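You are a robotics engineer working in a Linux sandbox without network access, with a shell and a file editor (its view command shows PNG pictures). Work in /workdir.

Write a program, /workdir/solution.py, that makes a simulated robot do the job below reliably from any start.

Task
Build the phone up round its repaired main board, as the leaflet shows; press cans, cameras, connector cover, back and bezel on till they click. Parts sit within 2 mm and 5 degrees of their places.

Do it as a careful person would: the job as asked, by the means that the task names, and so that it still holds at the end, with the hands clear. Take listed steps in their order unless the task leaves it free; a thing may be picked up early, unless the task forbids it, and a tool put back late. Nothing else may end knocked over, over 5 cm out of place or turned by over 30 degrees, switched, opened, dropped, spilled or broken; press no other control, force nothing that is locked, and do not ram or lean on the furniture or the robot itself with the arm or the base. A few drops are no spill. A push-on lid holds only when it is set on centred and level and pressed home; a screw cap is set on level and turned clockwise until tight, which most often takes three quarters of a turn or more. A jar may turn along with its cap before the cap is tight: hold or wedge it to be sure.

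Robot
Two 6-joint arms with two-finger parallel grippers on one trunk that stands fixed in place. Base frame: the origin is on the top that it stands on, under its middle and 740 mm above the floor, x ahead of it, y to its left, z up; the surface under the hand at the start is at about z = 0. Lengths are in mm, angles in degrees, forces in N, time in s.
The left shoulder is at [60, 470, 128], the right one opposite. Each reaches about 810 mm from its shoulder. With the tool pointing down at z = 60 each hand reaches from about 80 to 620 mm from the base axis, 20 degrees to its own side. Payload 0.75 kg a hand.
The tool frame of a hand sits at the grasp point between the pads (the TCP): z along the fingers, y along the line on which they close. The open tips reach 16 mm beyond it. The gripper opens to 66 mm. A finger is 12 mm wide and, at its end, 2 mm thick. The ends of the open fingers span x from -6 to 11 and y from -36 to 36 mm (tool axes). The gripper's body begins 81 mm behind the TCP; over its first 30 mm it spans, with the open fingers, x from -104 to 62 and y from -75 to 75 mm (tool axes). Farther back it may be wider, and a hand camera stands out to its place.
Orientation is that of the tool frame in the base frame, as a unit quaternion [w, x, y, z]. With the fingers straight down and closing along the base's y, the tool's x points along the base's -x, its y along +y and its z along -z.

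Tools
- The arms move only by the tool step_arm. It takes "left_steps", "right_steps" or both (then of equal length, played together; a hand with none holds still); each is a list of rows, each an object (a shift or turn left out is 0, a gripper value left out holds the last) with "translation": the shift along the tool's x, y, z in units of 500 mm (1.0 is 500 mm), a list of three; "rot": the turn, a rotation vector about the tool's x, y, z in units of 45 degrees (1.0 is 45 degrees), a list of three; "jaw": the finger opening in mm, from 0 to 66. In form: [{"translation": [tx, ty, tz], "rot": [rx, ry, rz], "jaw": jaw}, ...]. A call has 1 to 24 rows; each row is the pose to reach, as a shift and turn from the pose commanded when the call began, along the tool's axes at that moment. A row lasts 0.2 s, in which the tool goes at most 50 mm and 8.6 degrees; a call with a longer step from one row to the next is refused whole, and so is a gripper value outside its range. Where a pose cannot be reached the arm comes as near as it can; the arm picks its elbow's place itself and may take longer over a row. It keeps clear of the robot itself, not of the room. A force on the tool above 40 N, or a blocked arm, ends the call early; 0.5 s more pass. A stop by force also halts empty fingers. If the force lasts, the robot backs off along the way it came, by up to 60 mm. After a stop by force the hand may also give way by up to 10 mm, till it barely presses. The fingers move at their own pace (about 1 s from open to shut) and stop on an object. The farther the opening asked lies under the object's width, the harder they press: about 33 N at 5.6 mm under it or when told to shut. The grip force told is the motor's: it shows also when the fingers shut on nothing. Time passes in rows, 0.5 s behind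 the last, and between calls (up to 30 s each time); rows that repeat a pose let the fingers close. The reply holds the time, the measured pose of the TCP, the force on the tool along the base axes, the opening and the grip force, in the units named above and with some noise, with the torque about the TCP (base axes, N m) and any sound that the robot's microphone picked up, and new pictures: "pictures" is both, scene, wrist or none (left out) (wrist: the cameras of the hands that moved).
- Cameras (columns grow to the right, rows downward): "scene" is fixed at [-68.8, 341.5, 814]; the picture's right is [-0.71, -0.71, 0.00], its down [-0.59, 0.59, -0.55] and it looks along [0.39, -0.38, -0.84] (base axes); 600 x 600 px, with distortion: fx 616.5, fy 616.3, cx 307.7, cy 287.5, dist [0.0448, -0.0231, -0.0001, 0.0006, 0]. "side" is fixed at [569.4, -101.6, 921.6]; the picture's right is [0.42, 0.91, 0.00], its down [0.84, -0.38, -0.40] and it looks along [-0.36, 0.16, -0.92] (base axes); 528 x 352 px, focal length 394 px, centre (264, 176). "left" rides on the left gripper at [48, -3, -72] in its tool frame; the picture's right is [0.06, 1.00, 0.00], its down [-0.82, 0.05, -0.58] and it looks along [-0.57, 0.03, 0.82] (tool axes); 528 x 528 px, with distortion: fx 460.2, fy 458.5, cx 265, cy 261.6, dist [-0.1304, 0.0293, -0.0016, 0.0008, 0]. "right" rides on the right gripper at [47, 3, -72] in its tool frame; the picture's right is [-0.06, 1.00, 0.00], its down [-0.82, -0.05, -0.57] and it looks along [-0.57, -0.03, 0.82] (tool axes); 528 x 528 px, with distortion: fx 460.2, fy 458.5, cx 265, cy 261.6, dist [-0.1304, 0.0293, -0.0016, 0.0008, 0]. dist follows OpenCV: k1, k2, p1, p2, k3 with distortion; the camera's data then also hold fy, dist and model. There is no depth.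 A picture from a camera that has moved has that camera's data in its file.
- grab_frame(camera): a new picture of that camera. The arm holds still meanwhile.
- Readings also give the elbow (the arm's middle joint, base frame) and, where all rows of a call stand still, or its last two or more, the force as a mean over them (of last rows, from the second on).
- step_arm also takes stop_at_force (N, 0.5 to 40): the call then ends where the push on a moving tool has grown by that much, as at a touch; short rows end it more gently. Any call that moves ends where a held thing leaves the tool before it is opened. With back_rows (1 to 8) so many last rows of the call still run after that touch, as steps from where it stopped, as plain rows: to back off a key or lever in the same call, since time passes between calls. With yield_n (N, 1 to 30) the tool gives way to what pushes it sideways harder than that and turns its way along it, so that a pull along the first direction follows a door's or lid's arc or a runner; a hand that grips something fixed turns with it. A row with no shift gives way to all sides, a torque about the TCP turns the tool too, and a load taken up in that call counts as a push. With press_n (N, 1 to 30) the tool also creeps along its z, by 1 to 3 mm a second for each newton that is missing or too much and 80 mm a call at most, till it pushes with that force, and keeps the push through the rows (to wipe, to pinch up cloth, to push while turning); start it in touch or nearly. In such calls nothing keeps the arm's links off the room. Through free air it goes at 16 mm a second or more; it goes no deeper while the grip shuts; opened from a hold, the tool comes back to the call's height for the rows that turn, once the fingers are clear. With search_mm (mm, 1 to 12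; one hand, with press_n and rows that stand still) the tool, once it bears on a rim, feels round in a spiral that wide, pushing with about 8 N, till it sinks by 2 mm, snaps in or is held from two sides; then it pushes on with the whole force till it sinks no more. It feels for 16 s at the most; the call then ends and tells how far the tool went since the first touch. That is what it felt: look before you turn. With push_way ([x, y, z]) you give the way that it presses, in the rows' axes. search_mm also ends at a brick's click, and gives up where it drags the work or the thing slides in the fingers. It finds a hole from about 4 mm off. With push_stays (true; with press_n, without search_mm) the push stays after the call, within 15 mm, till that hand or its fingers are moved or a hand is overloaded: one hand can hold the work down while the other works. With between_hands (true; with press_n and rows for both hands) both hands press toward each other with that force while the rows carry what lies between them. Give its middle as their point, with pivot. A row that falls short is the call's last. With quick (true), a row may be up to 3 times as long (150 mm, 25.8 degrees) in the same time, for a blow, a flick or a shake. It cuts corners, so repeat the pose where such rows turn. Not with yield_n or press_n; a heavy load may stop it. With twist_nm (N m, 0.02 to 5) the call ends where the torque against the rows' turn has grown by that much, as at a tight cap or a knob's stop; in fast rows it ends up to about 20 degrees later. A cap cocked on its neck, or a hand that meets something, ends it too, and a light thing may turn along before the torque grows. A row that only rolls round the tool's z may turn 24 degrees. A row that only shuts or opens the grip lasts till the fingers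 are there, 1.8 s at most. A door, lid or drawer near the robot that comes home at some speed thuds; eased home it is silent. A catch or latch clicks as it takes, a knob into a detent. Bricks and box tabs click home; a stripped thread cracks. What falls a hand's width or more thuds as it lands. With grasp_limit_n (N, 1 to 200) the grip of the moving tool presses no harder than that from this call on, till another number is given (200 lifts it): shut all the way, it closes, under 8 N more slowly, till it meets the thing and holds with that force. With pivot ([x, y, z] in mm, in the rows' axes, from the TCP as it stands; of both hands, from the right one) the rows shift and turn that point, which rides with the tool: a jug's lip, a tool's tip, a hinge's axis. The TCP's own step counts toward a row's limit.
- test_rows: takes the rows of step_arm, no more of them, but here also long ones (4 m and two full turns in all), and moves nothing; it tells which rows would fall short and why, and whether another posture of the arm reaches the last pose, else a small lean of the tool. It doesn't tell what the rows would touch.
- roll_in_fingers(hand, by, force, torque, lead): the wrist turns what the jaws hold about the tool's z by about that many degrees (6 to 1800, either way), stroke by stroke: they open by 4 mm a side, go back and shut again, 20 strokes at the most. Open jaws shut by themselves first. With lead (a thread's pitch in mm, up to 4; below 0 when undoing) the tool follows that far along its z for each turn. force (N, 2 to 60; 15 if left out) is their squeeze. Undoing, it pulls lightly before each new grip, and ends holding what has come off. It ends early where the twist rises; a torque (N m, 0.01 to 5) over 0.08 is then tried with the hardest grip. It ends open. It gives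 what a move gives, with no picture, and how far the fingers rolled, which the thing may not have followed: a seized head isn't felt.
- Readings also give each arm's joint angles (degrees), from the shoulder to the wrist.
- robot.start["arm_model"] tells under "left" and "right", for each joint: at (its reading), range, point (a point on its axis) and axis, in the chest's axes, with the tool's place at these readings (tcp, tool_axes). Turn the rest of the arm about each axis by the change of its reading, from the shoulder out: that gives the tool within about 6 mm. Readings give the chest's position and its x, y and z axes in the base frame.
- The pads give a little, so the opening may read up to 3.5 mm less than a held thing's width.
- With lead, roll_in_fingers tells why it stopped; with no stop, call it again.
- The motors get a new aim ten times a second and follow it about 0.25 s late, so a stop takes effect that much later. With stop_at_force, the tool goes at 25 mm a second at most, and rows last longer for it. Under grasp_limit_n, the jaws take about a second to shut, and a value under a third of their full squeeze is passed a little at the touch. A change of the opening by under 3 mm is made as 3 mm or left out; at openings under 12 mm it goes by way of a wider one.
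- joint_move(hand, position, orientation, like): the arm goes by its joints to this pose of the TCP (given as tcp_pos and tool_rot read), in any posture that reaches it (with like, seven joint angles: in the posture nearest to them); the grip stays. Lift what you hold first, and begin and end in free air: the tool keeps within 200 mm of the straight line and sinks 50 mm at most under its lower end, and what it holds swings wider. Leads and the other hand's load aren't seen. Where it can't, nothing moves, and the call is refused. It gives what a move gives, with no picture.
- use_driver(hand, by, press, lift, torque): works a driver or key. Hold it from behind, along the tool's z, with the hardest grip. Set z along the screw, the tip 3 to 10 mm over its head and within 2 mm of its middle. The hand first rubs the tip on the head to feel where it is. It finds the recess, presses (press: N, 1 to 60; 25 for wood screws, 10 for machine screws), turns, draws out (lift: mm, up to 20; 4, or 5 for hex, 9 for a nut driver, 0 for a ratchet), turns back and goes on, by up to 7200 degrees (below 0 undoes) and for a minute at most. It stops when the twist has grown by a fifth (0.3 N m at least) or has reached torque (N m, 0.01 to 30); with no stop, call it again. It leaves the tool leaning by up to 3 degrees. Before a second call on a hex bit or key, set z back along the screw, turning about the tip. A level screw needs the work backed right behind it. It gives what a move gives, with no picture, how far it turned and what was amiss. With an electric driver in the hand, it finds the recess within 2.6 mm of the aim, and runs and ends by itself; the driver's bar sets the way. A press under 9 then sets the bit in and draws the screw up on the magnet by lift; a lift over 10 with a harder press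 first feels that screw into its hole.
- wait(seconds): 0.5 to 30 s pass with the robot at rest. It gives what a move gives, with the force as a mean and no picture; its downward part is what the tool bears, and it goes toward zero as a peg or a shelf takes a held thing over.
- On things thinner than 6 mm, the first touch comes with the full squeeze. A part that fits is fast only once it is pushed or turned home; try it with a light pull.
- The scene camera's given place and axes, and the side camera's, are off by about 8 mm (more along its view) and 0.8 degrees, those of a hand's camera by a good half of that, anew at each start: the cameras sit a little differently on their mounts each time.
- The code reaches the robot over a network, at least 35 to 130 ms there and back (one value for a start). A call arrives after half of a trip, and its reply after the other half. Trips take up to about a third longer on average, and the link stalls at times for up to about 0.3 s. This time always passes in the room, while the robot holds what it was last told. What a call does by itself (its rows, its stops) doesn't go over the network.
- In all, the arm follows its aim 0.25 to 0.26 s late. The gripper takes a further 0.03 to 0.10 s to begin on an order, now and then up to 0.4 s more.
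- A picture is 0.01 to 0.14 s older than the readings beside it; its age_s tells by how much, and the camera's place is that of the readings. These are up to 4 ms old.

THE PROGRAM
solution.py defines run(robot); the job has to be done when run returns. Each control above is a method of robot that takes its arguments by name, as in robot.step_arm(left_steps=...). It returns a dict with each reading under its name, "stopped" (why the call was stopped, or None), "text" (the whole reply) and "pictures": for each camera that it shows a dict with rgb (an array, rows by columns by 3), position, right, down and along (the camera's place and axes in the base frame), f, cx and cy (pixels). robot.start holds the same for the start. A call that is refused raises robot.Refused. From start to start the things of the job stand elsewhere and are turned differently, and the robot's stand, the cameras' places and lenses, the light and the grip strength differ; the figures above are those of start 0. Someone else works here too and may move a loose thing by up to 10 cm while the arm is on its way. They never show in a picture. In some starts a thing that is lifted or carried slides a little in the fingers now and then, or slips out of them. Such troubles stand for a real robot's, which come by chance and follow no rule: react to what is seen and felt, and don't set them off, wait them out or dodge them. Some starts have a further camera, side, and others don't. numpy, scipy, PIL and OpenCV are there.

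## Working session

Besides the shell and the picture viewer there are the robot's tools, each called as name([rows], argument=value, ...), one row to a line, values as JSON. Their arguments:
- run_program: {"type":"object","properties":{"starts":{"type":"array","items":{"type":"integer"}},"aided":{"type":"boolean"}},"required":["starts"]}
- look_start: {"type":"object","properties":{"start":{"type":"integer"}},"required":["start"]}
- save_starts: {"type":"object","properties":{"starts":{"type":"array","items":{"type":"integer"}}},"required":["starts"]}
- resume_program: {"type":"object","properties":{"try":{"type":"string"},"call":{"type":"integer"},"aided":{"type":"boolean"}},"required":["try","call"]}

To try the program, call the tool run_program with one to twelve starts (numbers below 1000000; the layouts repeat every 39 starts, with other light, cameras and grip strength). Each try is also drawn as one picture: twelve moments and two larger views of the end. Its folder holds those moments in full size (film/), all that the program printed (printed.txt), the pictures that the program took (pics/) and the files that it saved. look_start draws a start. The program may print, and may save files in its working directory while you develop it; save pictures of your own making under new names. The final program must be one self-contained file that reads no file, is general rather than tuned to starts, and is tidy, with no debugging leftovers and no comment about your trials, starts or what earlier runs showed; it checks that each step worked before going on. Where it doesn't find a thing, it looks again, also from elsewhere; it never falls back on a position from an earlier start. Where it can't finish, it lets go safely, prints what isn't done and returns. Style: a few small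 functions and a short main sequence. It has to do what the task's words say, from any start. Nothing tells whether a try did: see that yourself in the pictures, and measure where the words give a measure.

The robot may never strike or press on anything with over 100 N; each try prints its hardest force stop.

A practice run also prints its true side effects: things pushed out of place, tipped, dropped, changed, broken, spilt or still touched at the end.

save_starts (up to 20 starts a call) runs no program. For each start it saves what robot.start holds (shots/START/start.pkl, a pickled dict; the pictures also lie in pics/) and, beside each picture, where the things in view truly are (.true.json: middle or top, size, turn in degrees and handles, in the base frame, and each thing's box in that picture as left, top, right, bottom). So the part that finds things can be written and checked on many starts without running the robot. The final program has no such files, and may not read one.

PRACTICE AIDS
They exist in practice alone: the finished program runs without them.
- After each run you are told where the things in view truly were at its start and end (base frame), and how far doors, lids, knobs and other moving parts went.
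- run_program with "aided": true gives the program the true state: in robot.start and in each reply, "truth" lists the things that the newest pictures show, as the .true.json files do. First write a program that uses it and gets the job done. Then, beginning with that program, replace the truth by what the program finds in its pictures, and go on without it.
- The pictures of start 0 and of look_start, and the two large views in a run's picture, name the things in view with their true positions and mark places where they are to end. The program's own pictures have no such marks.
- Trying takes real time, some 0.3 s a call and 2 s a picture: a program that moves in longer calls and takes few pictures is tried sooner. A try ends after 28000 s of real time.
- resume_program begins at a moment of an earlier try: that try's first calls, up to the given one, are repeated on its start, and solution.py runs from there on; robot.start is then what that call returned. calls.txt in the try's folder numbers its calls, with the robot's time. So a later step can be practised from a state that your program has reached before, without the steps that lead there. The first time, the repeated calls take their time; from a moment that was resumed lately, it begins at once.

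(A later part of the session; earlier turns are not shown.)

```bash
cd /workdir && awk '/== place .*small camera/{p=1} p{print; n++} /== choose_grip.*small camera/{if(p)exit}' runs/050_start62/full.txt | grep -E 'push|settle|==|small camera|!!' | cut -c1-170 | head -70; echo; grep -h -A14 '== spin' runs/050_start72/full.txt >/dev/null; grep -hE 'v push \[ 0  0 -4\]|^spin' runs/050_start{72,71,1}/full.txt | grep -B1 '^spin' | grep -v '^--' | cut -c1-130
```

```text
== place t=602 small camera left
  v076 small camera     n  83 share 0.83 [-0.01 -0.   -0.02 -0.01  0.09  0.02] sd [0.16 0.07 0.16 0.55] 0.0s g0
  v077 small camera     n  82 share 0.88 [ 0.01  0.   -0.01 -0.02  0.11  0.01] sd [0.16 0.05 0.16 0.55] 0.0s g0
  settle 6s [-0.15 -0.1  -9.53  0.05  0.17 -0.03] -> [-0.34  0.08  0.33  0.13  0.26 -0.09]
  v078 small camera     n  79 share 0.79 [ 0.    0.   -0.01 -0.01  0.08  0.  ] sd [0.16 0.05 0.16 0.54] 0.0s g0
  v078 small camera     n  90 share 0.80 [ 0.01  0.01 -0.04  0.18  1.63 -0.01] sd [0.25 0.21 1.51 0.73] 0.1s g2
  settle 6s [-0.39  0.1  -1.03  0.13  0.19 -0.05] -> [ 0.17 -0.1   0.14  0.05  0.25 -0.07]
  v079 small camera     n  69 share 0.62 [ 0.    0.   -0.01  0.01  0.07 -0.01] sd [0.16 0.04 0.16 0.54] 0.0s g0
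  v079 small camera     n  81 share 0.71 [ 0.02  0.   -0.04  0.21  1.59 -0.02] sd [0.25 0.2  1.51 0.73] 0.1s g2
  settle 0s [ 0.06 -0.19 -0.04 -0.01  0.28 -0.03] -> [ 0.06 -0.19 -0.04 -0.01  0.28 -0.03]
  v080 small camera     n 132 share 0.64 [ 0.21 -0.23  0.    0.08 -0.06 -0.01] sd [1.02 1.   0.71 2.51] 0.2s g0
  v080 small camera     n 132 share 0.65 [ 0.21 -0.25 -0.01  0.03  0.   -0.15] sd [1.18 1.17 0.71 2.55] 0.3s g0
  ok placed small camera on main board [ 0.21 -0.23  0.01  0.08 -0.06 -0.01]
== press t=632 small camera left
  v081 small camera     n 116 share 0.73 [-0.35  0.08  0.42  0.09  0.25  0.18] sd [0.49 0.24 0.58 2.05] 0.1s g0
  v081 small camera     n 116 share 0.73 [-0.4   0.14  0.26  0.1   0.2   0.16] sd [0.78 0.65 0.58 2.11] 0.1s g0
  v082 small camera     n 129 share 0.74 [-0.01  0.    0.03  0.2   0.14  0.12] sd [0.12 0.13 0.25 1.72] 0.0s g0
  v082 small camera     n 129 share 0.74 [-0.01  0.    0.02  0.2   0.14  0.1 ] sd [0.61 0.61 0.25 1.79] 0.1s g0
  settle 2s [ -1.24  -1.35 -17.64  -0.5    0.46  -0.04] -> [-0.34 -0.25 -0.17 -0.05  0.03  0.18]
  settle 9s [-0.34 -0.25 -2.47 -0.05  0.03  0.18] -> [-0.08 -0.05  0.33 -0.2   0.09  0.2 ]
  v push [ 0  0 -4] [-0.03 -0.41 -0.71] [14.0, 19.8, 9.8]
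  v push [ 0  0 -8] [-0.05 -1.26 -0.52] [-0.1, -0.2, 9.3]
  v push [  0   0 -12] [-0.06 -1.55 -0.72] [1.6, 1.1, 14.1]
  v push [  0   0 -16] [-0.02 -1.81 -0.81] [1.0, 0.3, 17.8]
  v push [  0   0 -20] [ 0.02 -1.79 -1.12] [0.2, 0.5, 21.3]
  v push [  0   0 -24] [ 0.05 -2.04 -1.12] [-2.7, -4.2, 24.1]
  v push [  0   0 -28] [ 0.02 -2.29 -1.22] [0.6, -0.2, 28.5]
  !! t=675.4 stopped in row 3 (right hand): the force on the tool passed its limit at 40 N (the reading []
small camera: stopped in row 3 (right hand): the force on the tool passed its limit at 40 N (the readings are from after the stop)
== recover t=675 small camera right
== confirm t=700 small camera right
  v088 small camera     n 115 share 0.78 [ 1.28  0.06 -0.01  0.1   0.38  1.22] sd [1.58 1.58 0.61 5.  ] 0.2s g0
  v088 small camera     n 115 share 0.78 [ 1.28  0.06 -0.    0.12  0.38  1.21] sd [1.69 1.69 0.61 5.03] 0.3s g0
  v089 small camera     n 130 share 0.72 [ 0.09 -0.03  0.27  0.25  0.09 -0.43] sd [0.21 0.21 0.57 2.81] 0.0s g0
  v089 small camera     n 130 share 0.72 [ 0.09  0.07  0.04  0.33  0.15 -0.43] sd [0.64 0.64 0.57 2.85] 0.1s g0
confirm small camera True [395. -33.  27.] -> [394.8 -34.6  27.3] tilt 1 t=706
== press t=706 small camera right
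  v090 small camera     n 130 share 0.74 [-0.06  0.01  0.02  0.29  0.18 -0.16] sd [0.26 0.28 0.39 1.95] 0.0s g0
  v090 small camera     n 130 share 0.74 [-0.07  0.02  0.01  0.3   0.21 -0.2 ] sd [0.65 0.66 0.39 2.01] 0.1s g0
  v091 small camera     n 129 share 0.72 [ 0.01  0.03 -0.    0.2   0.16 -0.19] sd [0.16 0.17 0.37 1.51] 0.0s g0
  v091 small camera     n 129 share 0.72 [ 0.04  0.04  0.01  0.23  0.1  -0.24] sd [0.62 0.62 0.37 1.59] 0.1s g0
  settle 5s [ -0.02  -0.24 -11.66  -0.31   0.3   -0.06] -> [-0.09  0.65  0.45 -0.11  0.14  0.14]
  settle 10s [-0.09  0.65 -1.85 -0.11  0.14  0.14] -> [-0.09 -0.14 -0.53 -0.35  0.4   0.16]
  v push [ 0  0 -4] [-0.72 -0.67 -1.8 ] [13.4, 18.4, 9.3]
  v push [ 0  0 -8] [-0.76 -0.99 -1.69] [-12.1, -13.9, 4.7]
  v push [  0   0 -12] [-0.72 -1.06 -2.  ] [6.9, 10.1, 17.7]
  v push [  0   0 -16] [-0.72 -1.06 -2.  ] [-7.0, -10.2, 13.9]
  v push [  0   0 -20] [-0.72 -1.16 -2.1 ] [-1.6, -3.5, 19.0]
  v push [  0   0 -24] [-0.62 -1.16 -2.3 ] [12.6, 17.7, 30.1]
  v push [0. 0. 0.] [0.26 0.84 1.1 ] [9.1, 13.8, 2.1]
  v092 small camera     n 115 share 0.80 [ 0.08  0.24  0.04 -0.08  0.22  0.06] sd [0.72 0.72 0.62 1.97] 0.1s g0
BAD pressed small camera right [24, 52, 1] [1.34 0.18 0.75 1.13 1.41 0.79]
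== press t=750 small camera right
  v093 small camera     n 119 share 0.76 [ 0.    0.03  0.02 -0.13  0.11  0.18] sd [0.3  0.3  0.57 1.56] 0.0s g0
  v093 small camera     n 119 share 0.76 [ 0.    0.03  0.01 -0.14  0.09  0.23] sd [0.67 0.67 0.57 1.64] 0.1s g0
  v094 small camera     n 129 share 0.76 [ 0.01 -0.02  0.   -0.17  0.11 -0.09] sd [0.2  0.21 0.54 1.32] 0.0s g0
  v094 small camera     n 129 share 0.75 [ 0.03 -0.03  0.02 -0.13  0.11 -0.07] sd [0.63 0.64 0.54 1.41] 0.1s g0
  settle 12s [ -1.59  -0.99 -12.8   -0.52   0.47   0.15] -> [ 0.39  0.44  0.59 -0.09  0.04 -0.26]
  settle 9s [ 0.39  0.44 -1.71 -0.09  0.04 -0.26] -> [ 0.22  0.05  0.41 -0.28  0.2  -0.14]
  v push [ 0  0 -4] [-0.02 -0.15 -0.92] [9.1, 11.7, 7.3]
  v push [ 0  0 -8] [ 0.01 -0.23 -0.93] [9.8, 13.9, 13.6]
  v push [  0   0 -12] [-0.12 -0.54 -0.92] [12.8, 19.3, 17.9]
  v push [  0   0 -16] [-0.02 -0.64 -0.92] [5.1, 6.5, 19.5]
  v push [  0   0 -20] [-0.02 -0.74 -0.92] [-6.7, -10.2, 16.2]
  v push [  0   0 -24] [-0.06 -0.82 -1.01] [7.1, 9.4, 25.5]
  v push [  0   0 -28] [-0.06 -0.92 -1.11] [9.9, 11.6, 30.5]
  v push [0. 0. 0.] [-0.37  0.24  0.7 ] [11.7, 16.0, 3.1]
  v095 small camera     n 130 share 0.78 [-0.25 -0.1   0.03  0.4   0.22 -0.61] sd [0.73 0.73 0.72 1.9 ] 0.1s g0
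  v095 small camera     n 130 share 0.79 [-0.25 -0.1   0.03  0.41  0.25 -0.61] sd [0.94 0.94 0.72 1.96] 0.1s g0
BAD pressed small camera right [28, 52, 0] [1.11 0.1  0.81 1.21 1.85 0.27]

  v push [ 0  0 -4] [ 0.1  -0.29 -1.1 ] [8.7, 11.3, 6.7]
spin large can right [ 0.12 -0.12  0.71  7.82] -> [ 0.08 -0.26  0.31  1.35] t=188-231 [4, 39, 4]
  v push [ 0  0 -4] [-0.58 -1.04 -1.18] [11.2, 14.2, 9.5]
spin small can right [ -0.19   0.76   0.6  -18.04] -> [  0.01   0.09   0.25 -16.92] t=526-558 [4, 47, 0]
  v push [ 0  0 -4] [ 0.22  0.33 -1.  ] [8.3, 12.0, 5.1]
spin small can right [  0.01   0.09   0.25 -16.92] -> [  0.19  -0.24   0.17 -14.28] t=558-591 [4, 47, 0]
  v push [ 0  0 -4] [ 0.05 -0.09 -1.08] [3.9, 4.6, 5.2]
spin small can right [  0.19  -0.24   0.17 -14.28] -> [  0.2   -0.09   0.32 -11.42] t=591-618 [4, 47, 0]
  v push [ 0  0 -4] [-0.71 -1.12 -1.2 ] [-11.0, -14.2, -0.9]
spin small can right [  0.29   0.29   0.6  -14.94] -> [  0.26   0.04   0.38 -10.66] t=705-734 [4, 47, 0]
  v push [ 0  0 -4] [-0.76 -0.73 -1.21] [-10.3, -13.7, -0.5]
spin small can right [  0.26   0.04   0.38 -10.66] -> [ 0.24  0.06  0.3  -8.36] t=734-762 [4, 47, 0]
  v push [ 0  0 -4] [-0.2  0.1 -1.2] [7.5, 9.3, 6.3]
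spin small can right [ 0.24  0.06  0.3  -8.36] -> [ 0.23  0.01  0.29 -4.61] t=762-798 [4, 48, 0]
  v push [ 0  0 -4] [-0.51 -0.97 -1.38] [5.3, 7.4, 6.0]
spin small can right [  0.09  -1.39   0.6  -11.28] -> [ 0.28 -0.01  0.34 -8.52] t=896-928 [4, 47, 0]
  v push [ 0  0 -4] [-0.41 -0.42 -1.3 ] [-9.4, -13.2, -0.6]
spin small can right [ 0.28 -0.01  0.34 -8.52] -> [ 0.24  0.19  0.3  -2.12] t=928-960 [4, 47, 0]
  v push [ 0  0 -4] [-0.19 -0.53 -0.3 ] [-9.0, -12.3, 0.0]
spin connector cover right [ 0.11  0.17  0.59 13.38] -> [0.06 0.06 0.3  5.43] t=1263-1305 [4, 46, 4]
  v push [ 0  0 -4] [-0.22 -0.66 -1.4 ] [-9.8, -14.3, -0.1]
spin connector cover right [0.06 0.06 0.3  5.43] -> [ 0.05 -0.3   0.14 -0.63] t=1305-1344 [4, 46, 4]
  v push [ 0  0 -4] [-0.21 -0.98 -1.27] [7.4, 11.4, 7.3]
spin large can right [0.12 0.06 0.67 7.5 ] -> [0.19 0.19 0.42 5.82] t=183-227 [4, 53, 0]
  v push [ 0  0 -4] [-0.61 -0.96 -2.18] [0.8, 1.6, 2.8]
spin large can right [0.19 0.19 0.42 5.82] -> [0.28 0.05 0.49 5.12] t=227-256 [4, 53, 0]
  v push [ 0  0 -4] [-0.12 -0.34  0.51] [-3.1, -4.5, 2.5]
spin large can right [0.28 0.05 0.49 5.12] -> [0.27 0.06 0.53 5.22] t=256-287 [4, 52, 0]
  v push [ 0  0 -4] [ 0.11  0.18 -0.12] [2.7, 4.7, 5.9]
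spin connector cover right [-0.09  0.16  0.39 11.32] -> [0.31 0.21 0.24 7.98] t=992-1037 [4, 58, 0]
  v push [ 0  0 -4] [-0.1 -0.1 -0.3] [0.5, 0.7, 5.9]
spin connector cover right [0.31 0.21 0.24 7.98] -> [0.17 0.52 0.33 0.98] t=1037-1075 [4, 59, 0]
  v push [ 0  0 -4] [-0.04  0.28 -0.83] [2.3, -1.8, 3.7]
spin large can left [-0.36 -0.21  0.44 -6.53] -> [-0.13 -0.19  0.47 -5.84] t=172-204 [4, 52, 0]
  v push [ 0  0 -4] [-0.09  0.26 -0.6 ] [-5.0, 8.2, 0.8]
spin large can left [-0.13 -0.19  0.47 -5.84] -> [-0.08 -0.2   0.3  -3.65] t=204-240 [4, 52, 0]
  v push [ 0  0 -4] [-0.41  0.49 -0.6 ] [-7.9, 12.6, 0.3]
spin large can left [-0.08 -0.2   0.3  -3.65] -> [-0.41 -0.37  0.34 -0.65] t=240-272 [4, 52, 0]
  v push [ 0  0 -4] [-0.64 -0.73 -1.83] [2.2, 3.6, 4.3]
spin small can right [0.83 0.85 0.6  5.14] -> [ 0.27 -0.15  0.24  1.43] t=472-509 [4, 58, 0]
  v push [ 0  0 -4] [-0.15 -0.03 -0.32] [-1.4, 2.5, 2.3]
spin connector cover left [ -0.06  -0.     0.34 -12.32] -> [ 0.06  0.59  0.36 -7.16] t=815-848 [4, 57, 0]
  v push [ 0  0 -4] [ 0.49  0.41 -0.3 ] [-3.4, 4.2, 2.2]
spin connector cover left [ 0.06  0.59  0.36 -7.16] -> [ 0.11  0.4   0.26 -3.03] t=848-885 [4, 57, 0]
```

```bash
cd /workdir && sed -n '/^def poke/,/^def slide_in/p' src/70_parts.py; sed -n '/^def next_step/,/^def free_hand/p' src/80_main.py
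```

```text
def poke(arm, point, yaw):
    """The pose of the tips on this point: flat on it, unless the arm would be at full stretch."""
    out = point[:2] - arm.shoulder
    heading = np.degrees(np.arctan2(out[1], out[0]))
    if yaw is not None:
        heading += (yaw - heading + 90) % 180 - 90
    for lean in range(0, 41, 2):
        rot = facing(heading, -lean)
        touch = pose(point - min(1 + .75 * lean, 4) * rot[:, 0], rot)
        if reaches(arm, 42 - 10 * (lean > 2), touch):
            break
    return touch


@contextmanager
def tips_on(bench, part, spread, jaw=0, yaw=None):
    """Bring the tips down on the part's middle; afterwards rise, and note a click or see where the part lies."""
    world, name = bench.world, part.name
    arm = bench.use(bench.nearest(world.at(name)[:3, 3]))

    def touch(height):
        return above(poke(arm, carry(world.at(name), (0, 0, part.body.tops.max())), yaw), height)
    arm.jaw, heard = WIDE, arm.clicks
    travel(arm, touch(22))
    bench.check(name, STIRRED)
    arm.go(touch(12))
    bench.look(*bench.under(name))
    arm.grip(jaw, 6)
    arm.settle(touch(3), .7, 1, 2)
    arm.settle(touch(.7), .4, .4, 2)
    try:
        yield arm
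        arm.push(arm.q, np.zeros(3))
        arm.go(touch(25), pace=8)
    finally:
        if arm.clicks > heard and part.clicks:
            bench.fast.add(name)
            world.put(name, *part.home, STIRRED)
    arm.grip(WIDE)
    if name not in bench.fast:
        bench.check(name, spread)


def press(bench, part):
    """Push on the part, harder and harder, till it clicks."""
    with tips_on(bench, part, (.7, .7, .5, 1.5, 1.5, 1.5)) as arm:
        q, heard = arm.q, arm.clicks
        for force in range(4, 33, 4):
            arm.push(q, np.array([0, 0, -force]))
            if arm.clicks > heard or norm(arm.reply[arm.side + "_force"]) > 33:
                break


def spin(bench, part):
    """Turn a part that cannot be gripped on its seat, with a fingertip on each of its ends."""
    world, name = bench.world, part.name
    jaw = 2 * part.body.half[0 if part.across else 1] - 8
    with tips_on(bench, part, (1, 1, .7, 1.5, 1.5, 5), jaw, yaw_of(world.at(part.host)) + part.yaw) as arm:
        yaw = offset(world, part)[5]
        back = -np.clip(yaw, -8, 8)
        arm.push(arm.q, np.array([0, 0, -4]))
        arm.roll(back)
        world.put(name, part.host, flat(*part.seat, yaw + .7 * back), np.zeros(6))


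def drag(bench, part):
    """Slide a plate that lies too low to be gripped to its seat, and downhill; the seat stops it."""
    world, name = bench.world, part.name
    with tips_on(bench, part, (2.5, 2.5, 1, 2, 2, 2.5)) as arm:
        way = gap(world.at(name), world.at(part.host) @ pose(part.seat))[:2] + 50 * world.at(name)[:2, 2]
        arm.rub(way + 2 * unit(way))
        world.put(name, part.host, flat(*part.seat, offset(world, part)[5]), np.zeros(6))


def slide_in(bench, part):
def next_step(bench, part, taken):
    """The first step that suits the part's place, unless it has just failed three times running."""
    world = bench.world
    if part.slides:
        return push_in if seated(world, part) else fetch
    askew = part.clicks and (np.abs(offset(world, part)) < (2.5, 2.5, 4, 8, 8, 30)).all()
    steps = {press: seated(world, part), square: askew and flush(world, part), drag: flush(world, part),
             spin: askew and taken.count(fetch) > 1}
    return next((step for step, suits in steps.items() if suits and taken[-3:] != [step] * 3), fetch)


def free_hand(bench, part):
```

```bash
cd /workdir && ls && wc -l src/*.py && cat mk.sh && cat src/70_parts.py
```

```text
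__pycache__
dev
mk.sh
pics
runs
shots
solution.py
src
src_v1
src_v2
src_v3
src_v4
src_v5
src_v6
src_v6pre
start0
   21 src/00_head.py
  116 src/10_geom.py
  262 src/30_vision.py
   76 src/35_models.py
   48 src/40_kin.py
  233 src/50_arm.py
  178 src/60_bench.py
  101 src/65_find.py
  364 src/70_parts.py
  121 src/80_main.py
 1520 total
#!/bin/bash
cd /workdir; cat src/[0-8]*.py dev/log.py dev/$1.py > solution.py; python3 -m py_compile solution.py && echo built


# ---------------------------------------------------------------- choosing a grip


@dataclass
class Part:
    name: str
    host: str
    seat: tuple  # where its underside belongs on the host
    across: bool = False  # the fingers close along its x, else along its y
    clicks: bool = False
    slides: bool = False  # it goes in from the side
    proud: float = 1.3  # how far a corner may stand above the seat
    askew: float = 3.5  # how far it may be turned there
    hold: tuple = (0, 0)
    depth: float = 4  # how far below its top the fingers reach
    squeeze: float = 10
    sure: float = SURE  # more, if something else on the bench looks much like it

    @property
    def side(self):
        return "left" if self.name in RESTS["left"][1] else "right"

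    @property
    def body(self):
        return BODIES[self.name]

    @property
    def yaw(self):
        """How the hand is usually turned on it."""
        return 90 if self.across else 90 + 90 * SIGN[self.side]

    @property
    def home(self):
        return self.host, pose(self.seat)

    @property
    def rest(self):
        return self.side + " mat", flat(*RESTS[self.side][1][self.name][:2], REST_TOP)


@dataclass
class Clip(Part):
    """A part that is pressed on, which also centres it."""
    clicks: bool = True
    proud: float = 3


PARTS = [
    Part("main board", "frame", (0, 41.3, 25.1)),
    Clip("large can", "main board", (1, 5, 1.5)),
    Clip("small can", "main board", (20, -4, 1.5)),
    Clip("large camera", "main board", (-19, 8.9, 1.6)),
    Clip("small camera", "main board", (-19, -8.1, 1.6)),
    Clip("connector cover", "main board", (1, -13.5, 1.5), across=True),
    Part("coin motor", "frame", (-17, -42.1, 25.1)),
    Part("earpiece", "frame", (0, 66.8, 25.1), across=True, hold=(0, -1)),
    Part("charging board", "frame", (12.1, -61, 25.1)),
    Part("loudspeaker", "frame", (-17.4, -61, 25.1)),
    Part("battery", "frame", (0, -6.4, 25.1), depth=6, squeeze=25),
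    Part("coil plate", "battery", (0, 0, 4.1), depth=7.5, proud=.55),
    Part("SIM carrier", "frame", (19.3, -42.2, 25.1), slides=True, hold=(14.3, 0), depth=5, sure=.7),
    Clip("back", "frame", (0, 0, 31.2), across=True, depth=7.5, askew=.8, sure=.68),
    Clip("bezel", "back", (-19, 41.8, 1), across=True)]
FINGER_SKIN = np.array([(x, y, -h) for h in (0, .7, 1.5, 3, 5, 8, 13, 20, 30)
                        for x in np.linspace(-5.3 - .37 * h, 5.2 + .2 * h, 12)
                        for y in np.linspace(.1 * h - .2, 1.9 + .445 * h, 4)])
PALM = np.array([(x, y, -98) for x in (-107, 60) for y in (-75, 75)])


def above(T, height):
    return flat(z=height) @ T


def grip_on(body, hold, depth, yaw, lean):
    """The tips' pose on a body, with the middle of what they touch at the hold."""
    rot = facing(yaw, -lean)
    downhill = rot[:, 0] * (-1 if rot[2, 0] > 0 else 1)
    touch = min(10, depth / (1e-6 - downhill[2]))
    return pose((*(hold - downhill[:2] * (5 - touch / 2)), body.tops[1] - depth - 5 * downhill[2]), rot)


def width_in(body, grip):
    """How wide the body is where the fingers close on it."""
    points = carry(inv(grip), body.points)
    return np.ptp(points[np.abs(points[:, 0]) < 6.5, 1])


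def headroom(bench, arm, part, tips, openings):
    """How far this pose of the tips must be raised for the hand to clear all but the part."""
    skin = np.vstack([PALM, *(finger for opening in openings for finger in arm.both(FINGER_SKIN, opening))])
    return bench.sunk(carry(tips, skin), part.name).max()


def reaches(arm, elbow, *goals):
    """Whether the tips can go to these poses and rise from them, with the elbow bent by so much and the wrist free."""
    postures = (arm.angles(above(T, height)) for T in goals for height in (0, 30))
    return all(q is not None and q[2] > elbow and abs(q[5]) < HIGHEST[5] - 8 for q in postures)


def try_grip(bench, arm, part, goal, hold, yaw, least):
    """The most upright grip of this kind that takes the part to a goal, and the depth that it lacks for want of room."""
    here, there = bench.world.at(part.name), bench.world.at(goal[0]) @ goal[1]
    for lean in range(least, 45, 4):
        grip = grip_on(part.body, hold, part.depth, yaw, lean)
        width = width_in(part.body, grip)
        if width < WIDE - 4 and reaches(arm, 50 - lean / 2, here @ grip, there @ grip):
            lack = max(headroom(bench, arm, part, here @ grip, (width, width + 3, min(width + 6, WIDE))), 0)
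            return above(grip, lack), lack
    return None, np.inf


def choose_grip(bench, part):
    """An arm, a grip and where to take the part: its seat if that can be done, else its rest."""
    grip, lack = try_grip(bench, bench.arms[part.side], part, part.home, part.hold, part.yaw, 20 * part.slides)
    if lack < .3:
        return bench.arms[part.side], grip, part.home
    choices, goals = [], [part.rest] if part.slides else [part.home, part.rest]
    for arm, goal, turned, aside in product(bench.arms.values(), goals, (0, 180, 90, 270), (0, -.4, .4, -.75, .75)):
        hold = aside * (part.body.half - 1) * turn("z", part.yaw + turned)[:2, 0]
        grip, lack = try_grip(bench, arm, part, goal, hold, part.yaw + turned, 0)
        depth, kind = part.depth - lack, (part.name, turned % 180, *hold.round())
        if depth > .5:
            fall = headroom(bench, arm, part, bench.world.at(goal[0]) @ goal[1] @ grip, [width_in(part.body, grip) + 2])
            cost = max(fall - depth, -3) / 3 + (180 - tilt_of(grip)) / 40 + 2 * (goal[0] != part.host) + turned / 900
            choices.append((min(depth, 3) - 2 * aside ** 2 - cost - bench.tried.count(kind) / 2, (kind, arm, grip, goal)))
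    if not choices:
        raise Trouble(f"the {part.name} cannot be gripped where it lies")
    kind, *choice = best_of(choices)
    bench.tried.append(kind)
    return choice


# ---------------------------------------------------------------- picking, placing and pressing

CRUISE = 44
WALL, NOSE = 31.75, -12.6  # the frame's side with the SIM slot, and the carrier's inner end
# The way of the SIM carrier into its slot: how far out from its seat, and how far above it.
SLOT_WAY = (28, 1), (26.5, .8), (25.3, .7), (23.8, .6), (22.2, .2), (20.4, .1), (18.4, .1), (16.4, .1)


def travel(arm, goal):
    """Up, across and down to a pose; the hand turns the way that its wrist allows."""
    up, over = (above(T, max(CRUISE - T[2, 3], 0)) for T in (arm.world.at(arm.tips), goal))
    halfway = pose((up + over)[:3, 3] / 2, arm.reached((arm.q + arm.must_reach(over)) / 2)[:3, :3])
    arm.go(up, halfway, over, goal, pace=20)


def rise(arm, height):
    arm.go(above(arm.world.at(arm.tips), height), pace=8)


def pick(bench, part, grip):
    world, arm, name = bench.world, bench.arm, part.name
    width = width_in(part.body, grip)

    def goal(height=0):
        return world.at(name) @ above(grip, height)
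    arm.jaw = spread = width + (10 if headroom(bench, arm, part, goal(), (width + 8, width + 10)) < 0 else 6)
    travel(arm, goal(30))
    bench.check(name, (1.5, 1.5, 0, 0, 0, 2.5))
    arm.go(goal(11))
    bench.check(name, (.4, .4, 0, 0, 0, 1))
    arm.settle(goal(part.depth + 1), .7, 1, 1)
    for _ in range(3):
        arm.settle(goal(), .6, .4, 1)
        bench.check(name, (.3, .3, 0, 0, 0, .7))
        arm.settle(goal(), .4, .25, 1)
        if pinch(bench, part, grip):
            arm.held = arm.opening
            return world.move(name, arm.tips, (.1, .1, .1, .5, .5, .3))
        arm.grip(spread)
    raise Trouble(f"the {name} was not gripped")


def pinch(bench, part, grip):
    """Shut the fingers on a part, which centres it between them. Tells whether they hold it as meant."""
    world, arm, name = bench.world, bench.arm, part.name
    before, closing = world.at(arm.tips, name), np.abs(grip[:2, 1])
    arm.grip(0, 6, grasp_limit_n=part.squeeze)
    jolt, miss = (gap(T, world.at(arm.tips, name))[:3] for T in (before, grip))
    good = abs(miss[2]) < 1.2 and norm(miss[:2]) < 1.5 and abs(arm.opening - width_in(part.body, grip)) < 2.2
    world.loosen(name, (*(closing + .15 + np.abs(jolt[:2])), .05, .3, .3, 1.5))
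    if good:
        world.correct(name, arm.tips, Fit(inv(grip), 1, None, np.diag([*100 * closing, 0, 0, 0, 4]), np.zeros(6)))
    bench.look(*bench.under(name))
    return good


def place(bench, part, host, seat):
    """Let the part go just above its seat, as low as the fingers have room for."""
    world, arm, name = bench.world, bench.arm, part.name
    ground, openings = bench.under(host), arm.opening + np.array([.3, 3.3])

    def goal(height):
        seated = world.at(host) @ seat @ world.at(arm.tips, name)
        return above(seated, max(headroom(bench, arm, part, seated, openings) + .5, 1.2) + height)
    travel(arm, goal(16))
    for below in ground[1:]:
        world.loosen(below, STIRRED)
    if not bench.look(*ground, name).keys() & ground and host == part.host:
        raise Trouble(f"the {host} is not where it should be")
    arm.go(goal(7))
    for height, across, within in (1, .6, 1), (0, .25, .4), (0, .25, .4):
        bench.look(*ground, name)
        arm.settle(goal(height), across, within)
    let_go(bench, part, host, seat)


def let_go(bench, part, host, seat):
    arm = bench.arm
    arm.grip(arm.opening + 3.3)
    bench.world.put(part.name, host, seat, np.zeros(6))
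    rise(arm, 25)
    arm.grip(WIDE)
    bench.check(part.name, (1, 1, .7, 1.5, 1.5, 2.5))


def square(bench, part):
    """Turn a plate on its seat without lifting it, as the fingers catch only the top of its edges there."""
    arm = bench.use(bench.arms[part.side])
    grip, _ = try_grip(bench, arm, part, part.home, part.hold, part.yaw, 0)
    if grip is None:
        raise Trouble(f"the {part.name} is out of reach")
    pick(bench, part, grip)
    for _ in range(2):
        arm.roll(-offset(bench.world, part)[5])
    let_go(bench, part, *part.home)


def poke(arm, point, yaw):
    """The pose of the tips on this point: flat on it, unless the arm would be at full stretch."""
    out = point[:2] - arm.shoulder
    heading = np.degrees(np.arctan2(out[1], out[0]))
    if yaw is not None:
        heading += (yaw - heading + 90) % 180 - 90
    for lean in range(0, 41, 2):
        rot = facing(heading, -lean)
        touch = pose(point - min(1 + .75 * lean, 4) * rot[:, 0], rot)
        if reaches(arm, 42 - 10 * (lean > 2), touch):
            break
    return touch


@contextmanager
def tips_on(bench, part, spread, jaw=0, yaw=None):
    """Bring the tips down on the part's middle; afterwards rise, and note a click or see where the part lies."""
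    world, name = bench.world, part.name
    arm = bench.use(bench.nearest(world.at(name)[:3, 3]))

    def touch(height):
        return above(poke(arm, carry(world.at(name), (0, 0, part.body.tops.max())), yaw), height)
    arm.jaw, heard = WIDE, arm.clicks
    travel(arm, touch(22))
    bench.check(name, STIRRED)
    arm.go(touch(12))
    bench.look(*bench.under(name))
    arm.grip(jaw, 6)
    arm.settle(touch(3), .7, 1, 2)
    arm.settle(touch(.7), .4, .4, 2)
    try:
        yield arm
        arm.push(arm.q, np.zeros(3))
        arm.go(touch(25), pace=8)
    finally:
        if arm.clicks > heard and part.clicks:
            bench.fast.add(name)
            world.put(name, *part.home, STIRRED)
    arm.grip(WIDE)
    if name not in bench.fast:
        bench.check(name, spread)


def press(bench, part):
    """Push on the part, harder and harder, till it clicks."""
    with tips_on(bench, part, (.7, .7, .5, 1.5, 1.5, 1.5)) as arm:
        q, heard = arm.q, arm.clicks
        for force in range(4, 33, 4):
            arm.push(q, np.array([0, 0, -force]))
            if arm.clicks > heard or norm(arm.reply[arm.side + "_force"]) > 33:
                break


def spin(bench, part):
    """Turn a part that cannot be gripped on its seat, with a fingertip on each of its ends."""
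    world, name = bench.world, part.name
    jaw = 2 * part.body.half[0 if part.across else 1] - 8
    with tips_on(bench, part, (1, 1, .7, 1.5, 1.5, 5), jaw, yaw_of(world.at(part.host)) + part.yaw) as arm:
        yaw = offset(world, part)[5]
        back = -np.clip(yaw, -8, 8)
        arm.push(arm.q, np.array([0, 0, -4]))
        arm.roll(back)
        world.put(name, part.host, flat(*part.seat, yaw + .7 * back), np.zeros(6))


def drag(bench, part):
    """Slide a plate that lies too low to be gripped to its seat, and downhill; the seat stops it."""
    world, name = bench.world, part.name
    with tips_on(bench, part, (2.5, 2.5, 1, 2, 2, 2.5)) as arm:
        way = gap(world.at(name), world.at(part.host) @ pose(part.seat))[:2] + 50 * world.at(name)[:2, 2]
        arm.rub(way + 2 * unit(way))
        world.put(name, part.host, flat(*part.seat, offset(world, part)[5]), np.zeros(6))


def slide_in(bench, part):
    """Feed the SIM carrier into its slot, till it stays there by itself."""
    world, arm, name = bench.world, bench.arm, part.name
    dipped = twist(np.array([0, 0, 0, -1.2, -5, 0]))  # only its inner end may touch, or it would tip the frame

    def goal(out, up):
        return (world.at("frame") @ flat(out, 0, up) @ pose(part.seat) @ flat(NOSE) @ dipped @ flat(-NOSE)
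                @ world.at(arm.tips, name))
    travel(arm, goal(35, 20))
    world.loosen("frame", STIRRED)
    bench.look("jig", "frame", name)
    arm.go(goal(31, 4))
    bench.look("jig", "frame", name)
    try:
        for out, up in SLOT_WAY:
            arm.settle(goal(out, up), .4, .3, .8 if out > 26 else 9, carry(world.at(name, arm.tips), (NOSE, 0, 0)))
            world.loosen(name, (.05, .05, .1, .1, .5, .1))
            world.loosen("frame", np.multiply((.1, .1, .05, .05, .05, .1), out < 25))
            if len(bench.look("jig", "frame", name).keys() - {"jig"}) < 2 or offset(world, part)[0] > out + 2.5:
                raise Trouble("it does not go into its slot")
    except Trouble:
        if offset(world, part)[0] > 19:  # farther in, it can be let go and pushed on
            arm.go(shifted(world.at(arm.tips), np.r_[14 * world.at("frame")[:3, 0], 0, 0, 0]), pace=4)
            raise
    arm.grip(arm.opening + 7.5)
    world.move(name, "frame", np.zeros(6))
    arm.go(shifted(world.at(arm.tips), np.r_[12 * world.at("frame")[:3, 0], 0, 0, 0]))
    bench.check(name, (1, .3, 1.5, 1.5, 7, 1))


def push_in(bench, part):
    """Push the SIM carrier home by shutting the fingers astride the frame's side; they move truer than the arm."""
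    world, arm, name = bench.world, bench.use(bench.arms[part.side]), part.name
    line = pose((WALL, part.seat[1], 25.7), turn("y", 8))  # the outer tip's way: it rises, as the carrier's end must
    start = offset(world, part)[0]

    def astride(height):
        return above(world.at("frame") @ line @ pose((max(start, 14) + 3 - WIDE / 2, 0, 0), facing(90)), height)

    def middle():
        return (inv(line) @ world.at(arm.tips, "frame"))[0, 3]

    def check():
        bench.check("frame" if hidden(world, part) else name, (.6, .3, .4, .5, 1.5, .7))
    arm.jaw = WIDE
    travel(arm, astride(20))
    check()
    arm.go(astride(8))
    for height in 4, 0, 0:
        bench.look("jig", "frame")
        arm.settle(astride(height), .4, .3, 1)
    for out in min(start, 7), .3:
        arm.grip(2 * (out - middle()), 5)
        world.put(name, "frame", flat(out) @ pose(part.seat), STIRRED)
        check()
    if middle() + arm.opening / 2 < 1.3:
        bench.fast.add(name)
    arm.grip(WIDE)
    rise(arm, 20)
```

```bash
cd /workdir && cat src/80_main.py && cat src/00_head.py && cat dev/log.py dev/e26.py
```

```text
# ---------------------------------------------------------------- the job


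def offset(world, part):
    """How far the part is from its seat."""
    return untwist(inv(pose(part.seat)) @ world.at(part.name, part.host))


def seated(world, part):
    """Whether the part lies in its place, or so that a push will take it there."""
    off = offset(world, part)
    if part.slides:
        return (np.abs(off) < (20, 2, 2, 10, 10, 10)).all()
    proud = off[2] + np.abs(twist(off)[2, :2]) @ (part.body.half - 1)
    return norm(off[:2]) < 1.6 and proud < part.proud and abs(off[5]) < part.askew


def flush(world, part):
    """Whether the part is a thin plate that lies flat on the phone, near its seat."""
    off = offset(world, part)
    return part.body.tops.max() < 1.2 and off[2] > -.8 and (np.abs(off) < (15, 15, 4, 6, 6, 12)).all()


def hidden(world, part):
    """Whether the part is so far in its slot that it no longer shows."""
    return part.slides and seated(world, part) and offset(world, part)[0] < 5


def done(bench, part):
    return part.name in bench.fast if part.clicks or part.slides else seated(bench.world, part)


def fetch(bench, part):
    """Pick the part up and bring it to its seat, or first to its rest for a better grip."""
    arm, grip, (host, seat) = choose_grip(bench, part)
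    ground = bench.under(part.name)
    bench.use(arm)
    pick(bench, part, grip)
    rise(arm, 28)
    bench.look(*ground)
    if part.slides and host == part.host:
        slide_in(bench, part)
    else:
        place(bench, part, host, seat)


def next_step(bench, part, taken):
    """The first step that suits the part's place, unless it has just failed three times running."""
    world = bench.world
    if part.slides:
        return push_in if seated(world, part) else fetch
    askew = part.clicks and (np.abs(offset(world, part)) < (2.5, 2.5, 4, 8, 8, 30)).all()
    steps = {press: seated(world, part), square: askew and flush(world, part), drag: flush(world, part),
             spin: askew and taken.count(fetch) > 1}
    return next((step for step, suits in steps.items() if suits and taken[-3:] != [step] * 3), fetch)


def free_hand(bench, part):
    """Get clear of the work, and lay the part down if the hand still has it."""
    world, arm, name = bench.world, bench.arm, part.name
    taken, last = world.parent[name] == arm.tips, world.at(name)
    if not taken and arm.opening > 3:
        arm.grip(arm.opening + 4)
    arm.withdraw()
    if taken and arm.opening < arm.held - 4:
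        world.put(name, None, last, np.zeros(6))
    elif taken:
        host, seat = part.rest if arm.side == part.side else part.home
        world.loosen(name, (.5, .5, 1, 3, 3, 2))
        bench.recheck(bench.under(host)[0])
        place(bench, part, host, seat)
    arm.grip(WIDE)


def recover(bench, part):
    """Free the hand and see anew where things are."""
    free_hand(bench, part)
    bench.recheck("jig")
    bench.world.loosen("frame", (.7, .7, 0, 0, 0, .7))
    for _ in bench.vantages(bench.world.at("frame")[:3, 3] + (0, 0, 25), 190):
        if "frame" not in bench.look("jig", "frame") and part.name != "back":  # which may lie on it and hide it
            bench.world.loosen("frame", (2, 2, 2, 1.5, 1.5, 2))
    if part.name not in bench.fast and not hidden(bench.world, part):
        bench.use(bench.arms[part.side])
        bench.recheck(part.side + " mat")
        find(bench, part)


def install(bench, part):
    taken, astray = [], False
    for _ in range(16):
        try:
            if astray:
                recover(bench, part)
            astray = False
            if not done(bench, part):
                taken.append(next_step(bench, part, taken))
                taken[-1](bench, part)
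            if done(bench, part):
                return
        except (Trouble, bench.robot.Refused) as trouble:
            print(f"{part.name}: {trouble}")
            astray = True
    free_hand(bench, part)
    raise Hopeless(f"the {part.name} would not go in")


def run(robot):
    bench, todo = Bench(robot), list(PARTS)
    try:
        bench.get_to_know()
        while todo:
            install(bench, todo[0])
            todo.pop(0)
        print("The phone is built up.")
    except (Trouble, Hopeless, robot.Refused) as reason:
        print(f"Not done, as {reason}:", ", ".join(part.name for part in todo))
    with suppress(Trouble, robot.Refused):
        bench.arm.park()
"""Builds the phone up part by part, with the hand cameras guiding every pick and every placing."""
import re
from contextlib import contextmanager, suppress
from dataclasses import dataclass
from itertools import product

import cv2
import numpy as np
from numpy.linalg import inv, norm, solve
from scipy import fft
from scipy.linalg import block_diag
from scipy.optimize import linprog
from scipy.spatial.transform import Rotation


class Trouble(Exception):
    """A step did not work."""


class Hopeless(Exception):
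    """Trying again will not help."""


import pickle, time, os, copy
np.set_printoptions(precision=2,suppress=True,linewidth=200)
LOG=[]; SHOTS=[0]
def dump(): pickle.dump(LOG, open('log.pkl','wb')); pickle.dump(LOOKS, open('looks.pkl','wb'))
def _draw(view,edges,fit,tag):
    if not hasattr(view,'canvas'):
        view.canvas=cv2.resize(np.clip(255*(view.rgb.clip(0)/255.)**0.65,0,255).astype(np.uint8),None,fx=2,fy=2,interpolation=cv2.INTER_CUBIC); SHOTS[0]+=1; view.no=SHOTS[0]
    if len(edges.points)>1:
        uv,n,_=edges.project(fit.pose); d,w=edges.offsets(uv,n,2.5)
        for p,dd,ww in zip(uv,d,w):
            q=tuple(np.round((p+.5)*2-.5).astype(int)); col=(0,255,0) if ww>.1 and abs(dd)<.6 else (255,255,0) if ww>.1 and abs(dd)<1.2 else (255,0,0)
            cv2.rectangle(view.canvas,q,(q[0]+1,q[1]+1),col,-1)
    cv2.imwrite('v%03d.jpg'%view.no,view.canvas[::-1,::-1,::-1],[1,88])
_efit=Edges.fit; TAG=['fingers']; LOOKS=[]; PICS=[0]
def _report(f,t):
    _draw(f.edges.view,f.edges,f,TAG[0])
    print('  v%03d %-16s n%4d share %.2f'%(f.edges.view.no,TAG[0],len(f.edges.points),f.share),f.move,'sd',np.sqrt(np.diag(f.doubt))[[0,1,2,5]],'%.1fs'%t,'g%d'%f.k)
KK=[0]
def _fit(self,T,doubt):
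    f=_efit(self,T,doubt); f.edges=self; f.doubt=doubt; f.k=KK[0]; KK[0]+=1
    if TAG[0]=='fingers': _report(f,0)
    return f
Edges.fit=_fit
_bfit=Bench.fit
def _bf(self,name,*a):
    view,arm=self.view,self.arm; TAG[0]=name; KK[0]=0; t=time.process_time(); f=_bfit(self,name,*a); _report(f,time.process_time()-t); TAG[0]='fingers'
    LOOKS.append(dict(no=view.no,pic=view.pic,side=arm.side,name=name,scene={o:self.world.at(o,arm.camera) for o in self.bodies},doubt=f.doubt,pose=f.pose,share=f.share,clear=cv2.imencode('.png',view.clear)[1],camera=self.world.at(arm.camera),tips=self.world.at(arm.tips,arm.camera),opening=arm.opening))
    return f
Bench.fit=_bf
_pic=Arm.picture
def _pc(self):
    v=_pic(self); PICS[0]+=1; v.pic=PICS[0]; return v
Arm.picture=_pc
def snap(b,arm,tag=''):
    v=arm.see(); _draw(v,Edges(v,np.eye(4),np.zeros((0,3)),np.zeros((0,3)),None),None,tag); print('  v%03d snap'%v.no,tag)
    LOOKS.append(dict(no=v.no,pic=v.pic,name=tag,scene={o:b.world.at(o,arm.camera) for o in b.bodies},camera=b.world.at(arm.camera)))
_settle=Arm.settle
def _st(self,goal,*a,**k):
    t=self.reply['clock']; m0=gap(self.world.at(self.tips),goal); r=_settle(self,goal,*a,**k)
    print('  settle','%.0fs'%(self.reply['clock']-t),m0,'->',gap(self.world.at(self.tips),goal)); return r
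Arm.settle=_st
_take=Arm.take; CALLS=[0]
def _tk(self,reply):
    _take(self,reply)
    known=('clock','left','right','chest','stops so far','stopped')
    extra=[l for l in reply.get('text','').split('\n') if not l.startswith(known)]
    if extra or reply.get('stopped'): print('  !! t=%.1f'%reply['clock'],(reply.get('stopped') or '')[:90],extra)
_arr=Arm.arrive
def _ar(self,aim,reply):
    try: _arr(self,aim,reply)
    finally: LOG.append(dict(t=reply['clock'],side=self.side,q=self.q,aim=aim,tips=self.world.at(self.tips),F=reply[self.side+'_force'],M=reply[self.side+'_moment'],o=self.opening,gf=reply[self.side+'_gripper_force']))
Arm.arrive=_ar
Arm.take=_tk
def keep(b,tag):
    r=b.robot; b.robot=None
    for a in b.arms.values(): a.robot=None
    pickle.dump((b.world.__dict__,{s:{k:v for k,v in a.__dict__.items() if k!='world'} for s,a in b.arms.items()}),open(f'state_{tag}.pkl','wb'))
    b.robot=r
    for a in b.arms.values(): a.robot=r
    print('== kept',tag,'at t=',max(a.reply['clock'] for a in b.arms.values()))
def quiet(run):
    import io,contextlib,traceback
    def go(robot):
        buf=open('full.txt','w')
        with contextlib.redirect_stdout(buf):
            try: run(robot)
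            except Exception: traceback.print_exc(file=buf)
        buf.close(); dump()
        print(''.join(l for l in open('full.txt') if not l.startswith(('  v','  settle','==','  ok','  !!'))))
    return go

def now(b): return max(a.reply['clock'] for a in b.arms.values())
def _wrap(fn,after):
    f=globals()[fn]
    def g(b,*a,**k):
        print('== %s t=%.0f'%(fn,now(b)),getattr(a[0],'name',a[0]),b.arm.side)
        r=f(b,*a,**k); after(b,r,*a); return r
    globals()[fn]=g
def _a_pick(b,r,part,grip): print('  ok held',part.name,b.arm.opening,untwist(b.world.at(b.arm.tips,part.name))[:3],'tilt %.0f'%(180-tilt_of(b.world.at(b.arm.tips))))
def _a_pinch(b,r,part,grip):
    if not r: print('regrip',part.name,b.arm.opening,gap(grip,b.world.at(b.arm.tips,part.name))[:3])
def _a_place(b,r,part,host,seat): print('  ok' if seated(b.world,part) else 'BAD','placed',part.name,'on',host,untwist(inv(seat)@b.world.at(part.name,host)))
def _a_press(b,r,part): print('  ok' if part.name in b.fast else 'BAD','pressed',part.name,b.arm.side,PUSH,offset(b.world,part))
def _a_push(b,r,part): print('  ok' if part.name in b.fast else 'BAD','pushed',offset(b.world,part))
def _a_choose(b,r,part):
    if abs(r[1][2,3]+5*-abs(r[1][2,0])-part.body.tops[1]+part.depth)>.3 or r[0].side!=part.side: print('grip',part.name,r[0].side,r[1][:3,3],'yaw %.0f lean %.0f'%(yaw_of(r[1]),180-tilt_of(r[1])),r[2][0])
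def _a_square(b,r,part): print('  ok','squared',part.name,b.arm.side,offset(b.world,part))
def _a_drag(b,r,part): print('  ok' if seated(b.world,part) else 'BAD','dragged',part.name,b.arm.side,offset(b.world,part))
def _a_confirm(b,r,part,T): name=part.name; print('confirm',name,r,T[:3,3].round(),'->',b.world.at(name)[:3,3].round(1),'tilt %.0f t=%.0f'%(tilt_of(b.world.at(name)),now(b)))
for _n,_f in dict(pick=_a_pick,pinch=_a_pinch,place=_a_place,press=_a_press,push_in=_a_push,choose_grip=_a_choose,confirm=_a_confirm,drag=_a_drag,square=_a_square,spin=_a_square,slide_in=lambda *a:0,recover=lambda *a:0).items(): _wrap(_n,_f)
_push=Arm.push; PUSH=[0,0,0]
def _ps(self,q,force):
    at=self.reached(q); _push(self,q,force); print('  v push',force,gap(at,self.world.at(self.tips))[:3],self.reply[self.side+'_force'])
    if norm(force): PUSH[:]=int(norm(force)),int(q[2]),int(round(180-tilt_of(at)))
Arm.push=_ps
_fs=Bench.follow
def _fs2(self,name,fit):
    r=_fs(self,name,fit)
    if r is not fit: print('  ok slid' if self.world.parent[name]==self.arm.tips else '  ok nudged',name,r.move,'%.2f->%.2f'%(fit.share,r.share))
    return r
Bench.follow=_fs2
run=quiet(run)
```

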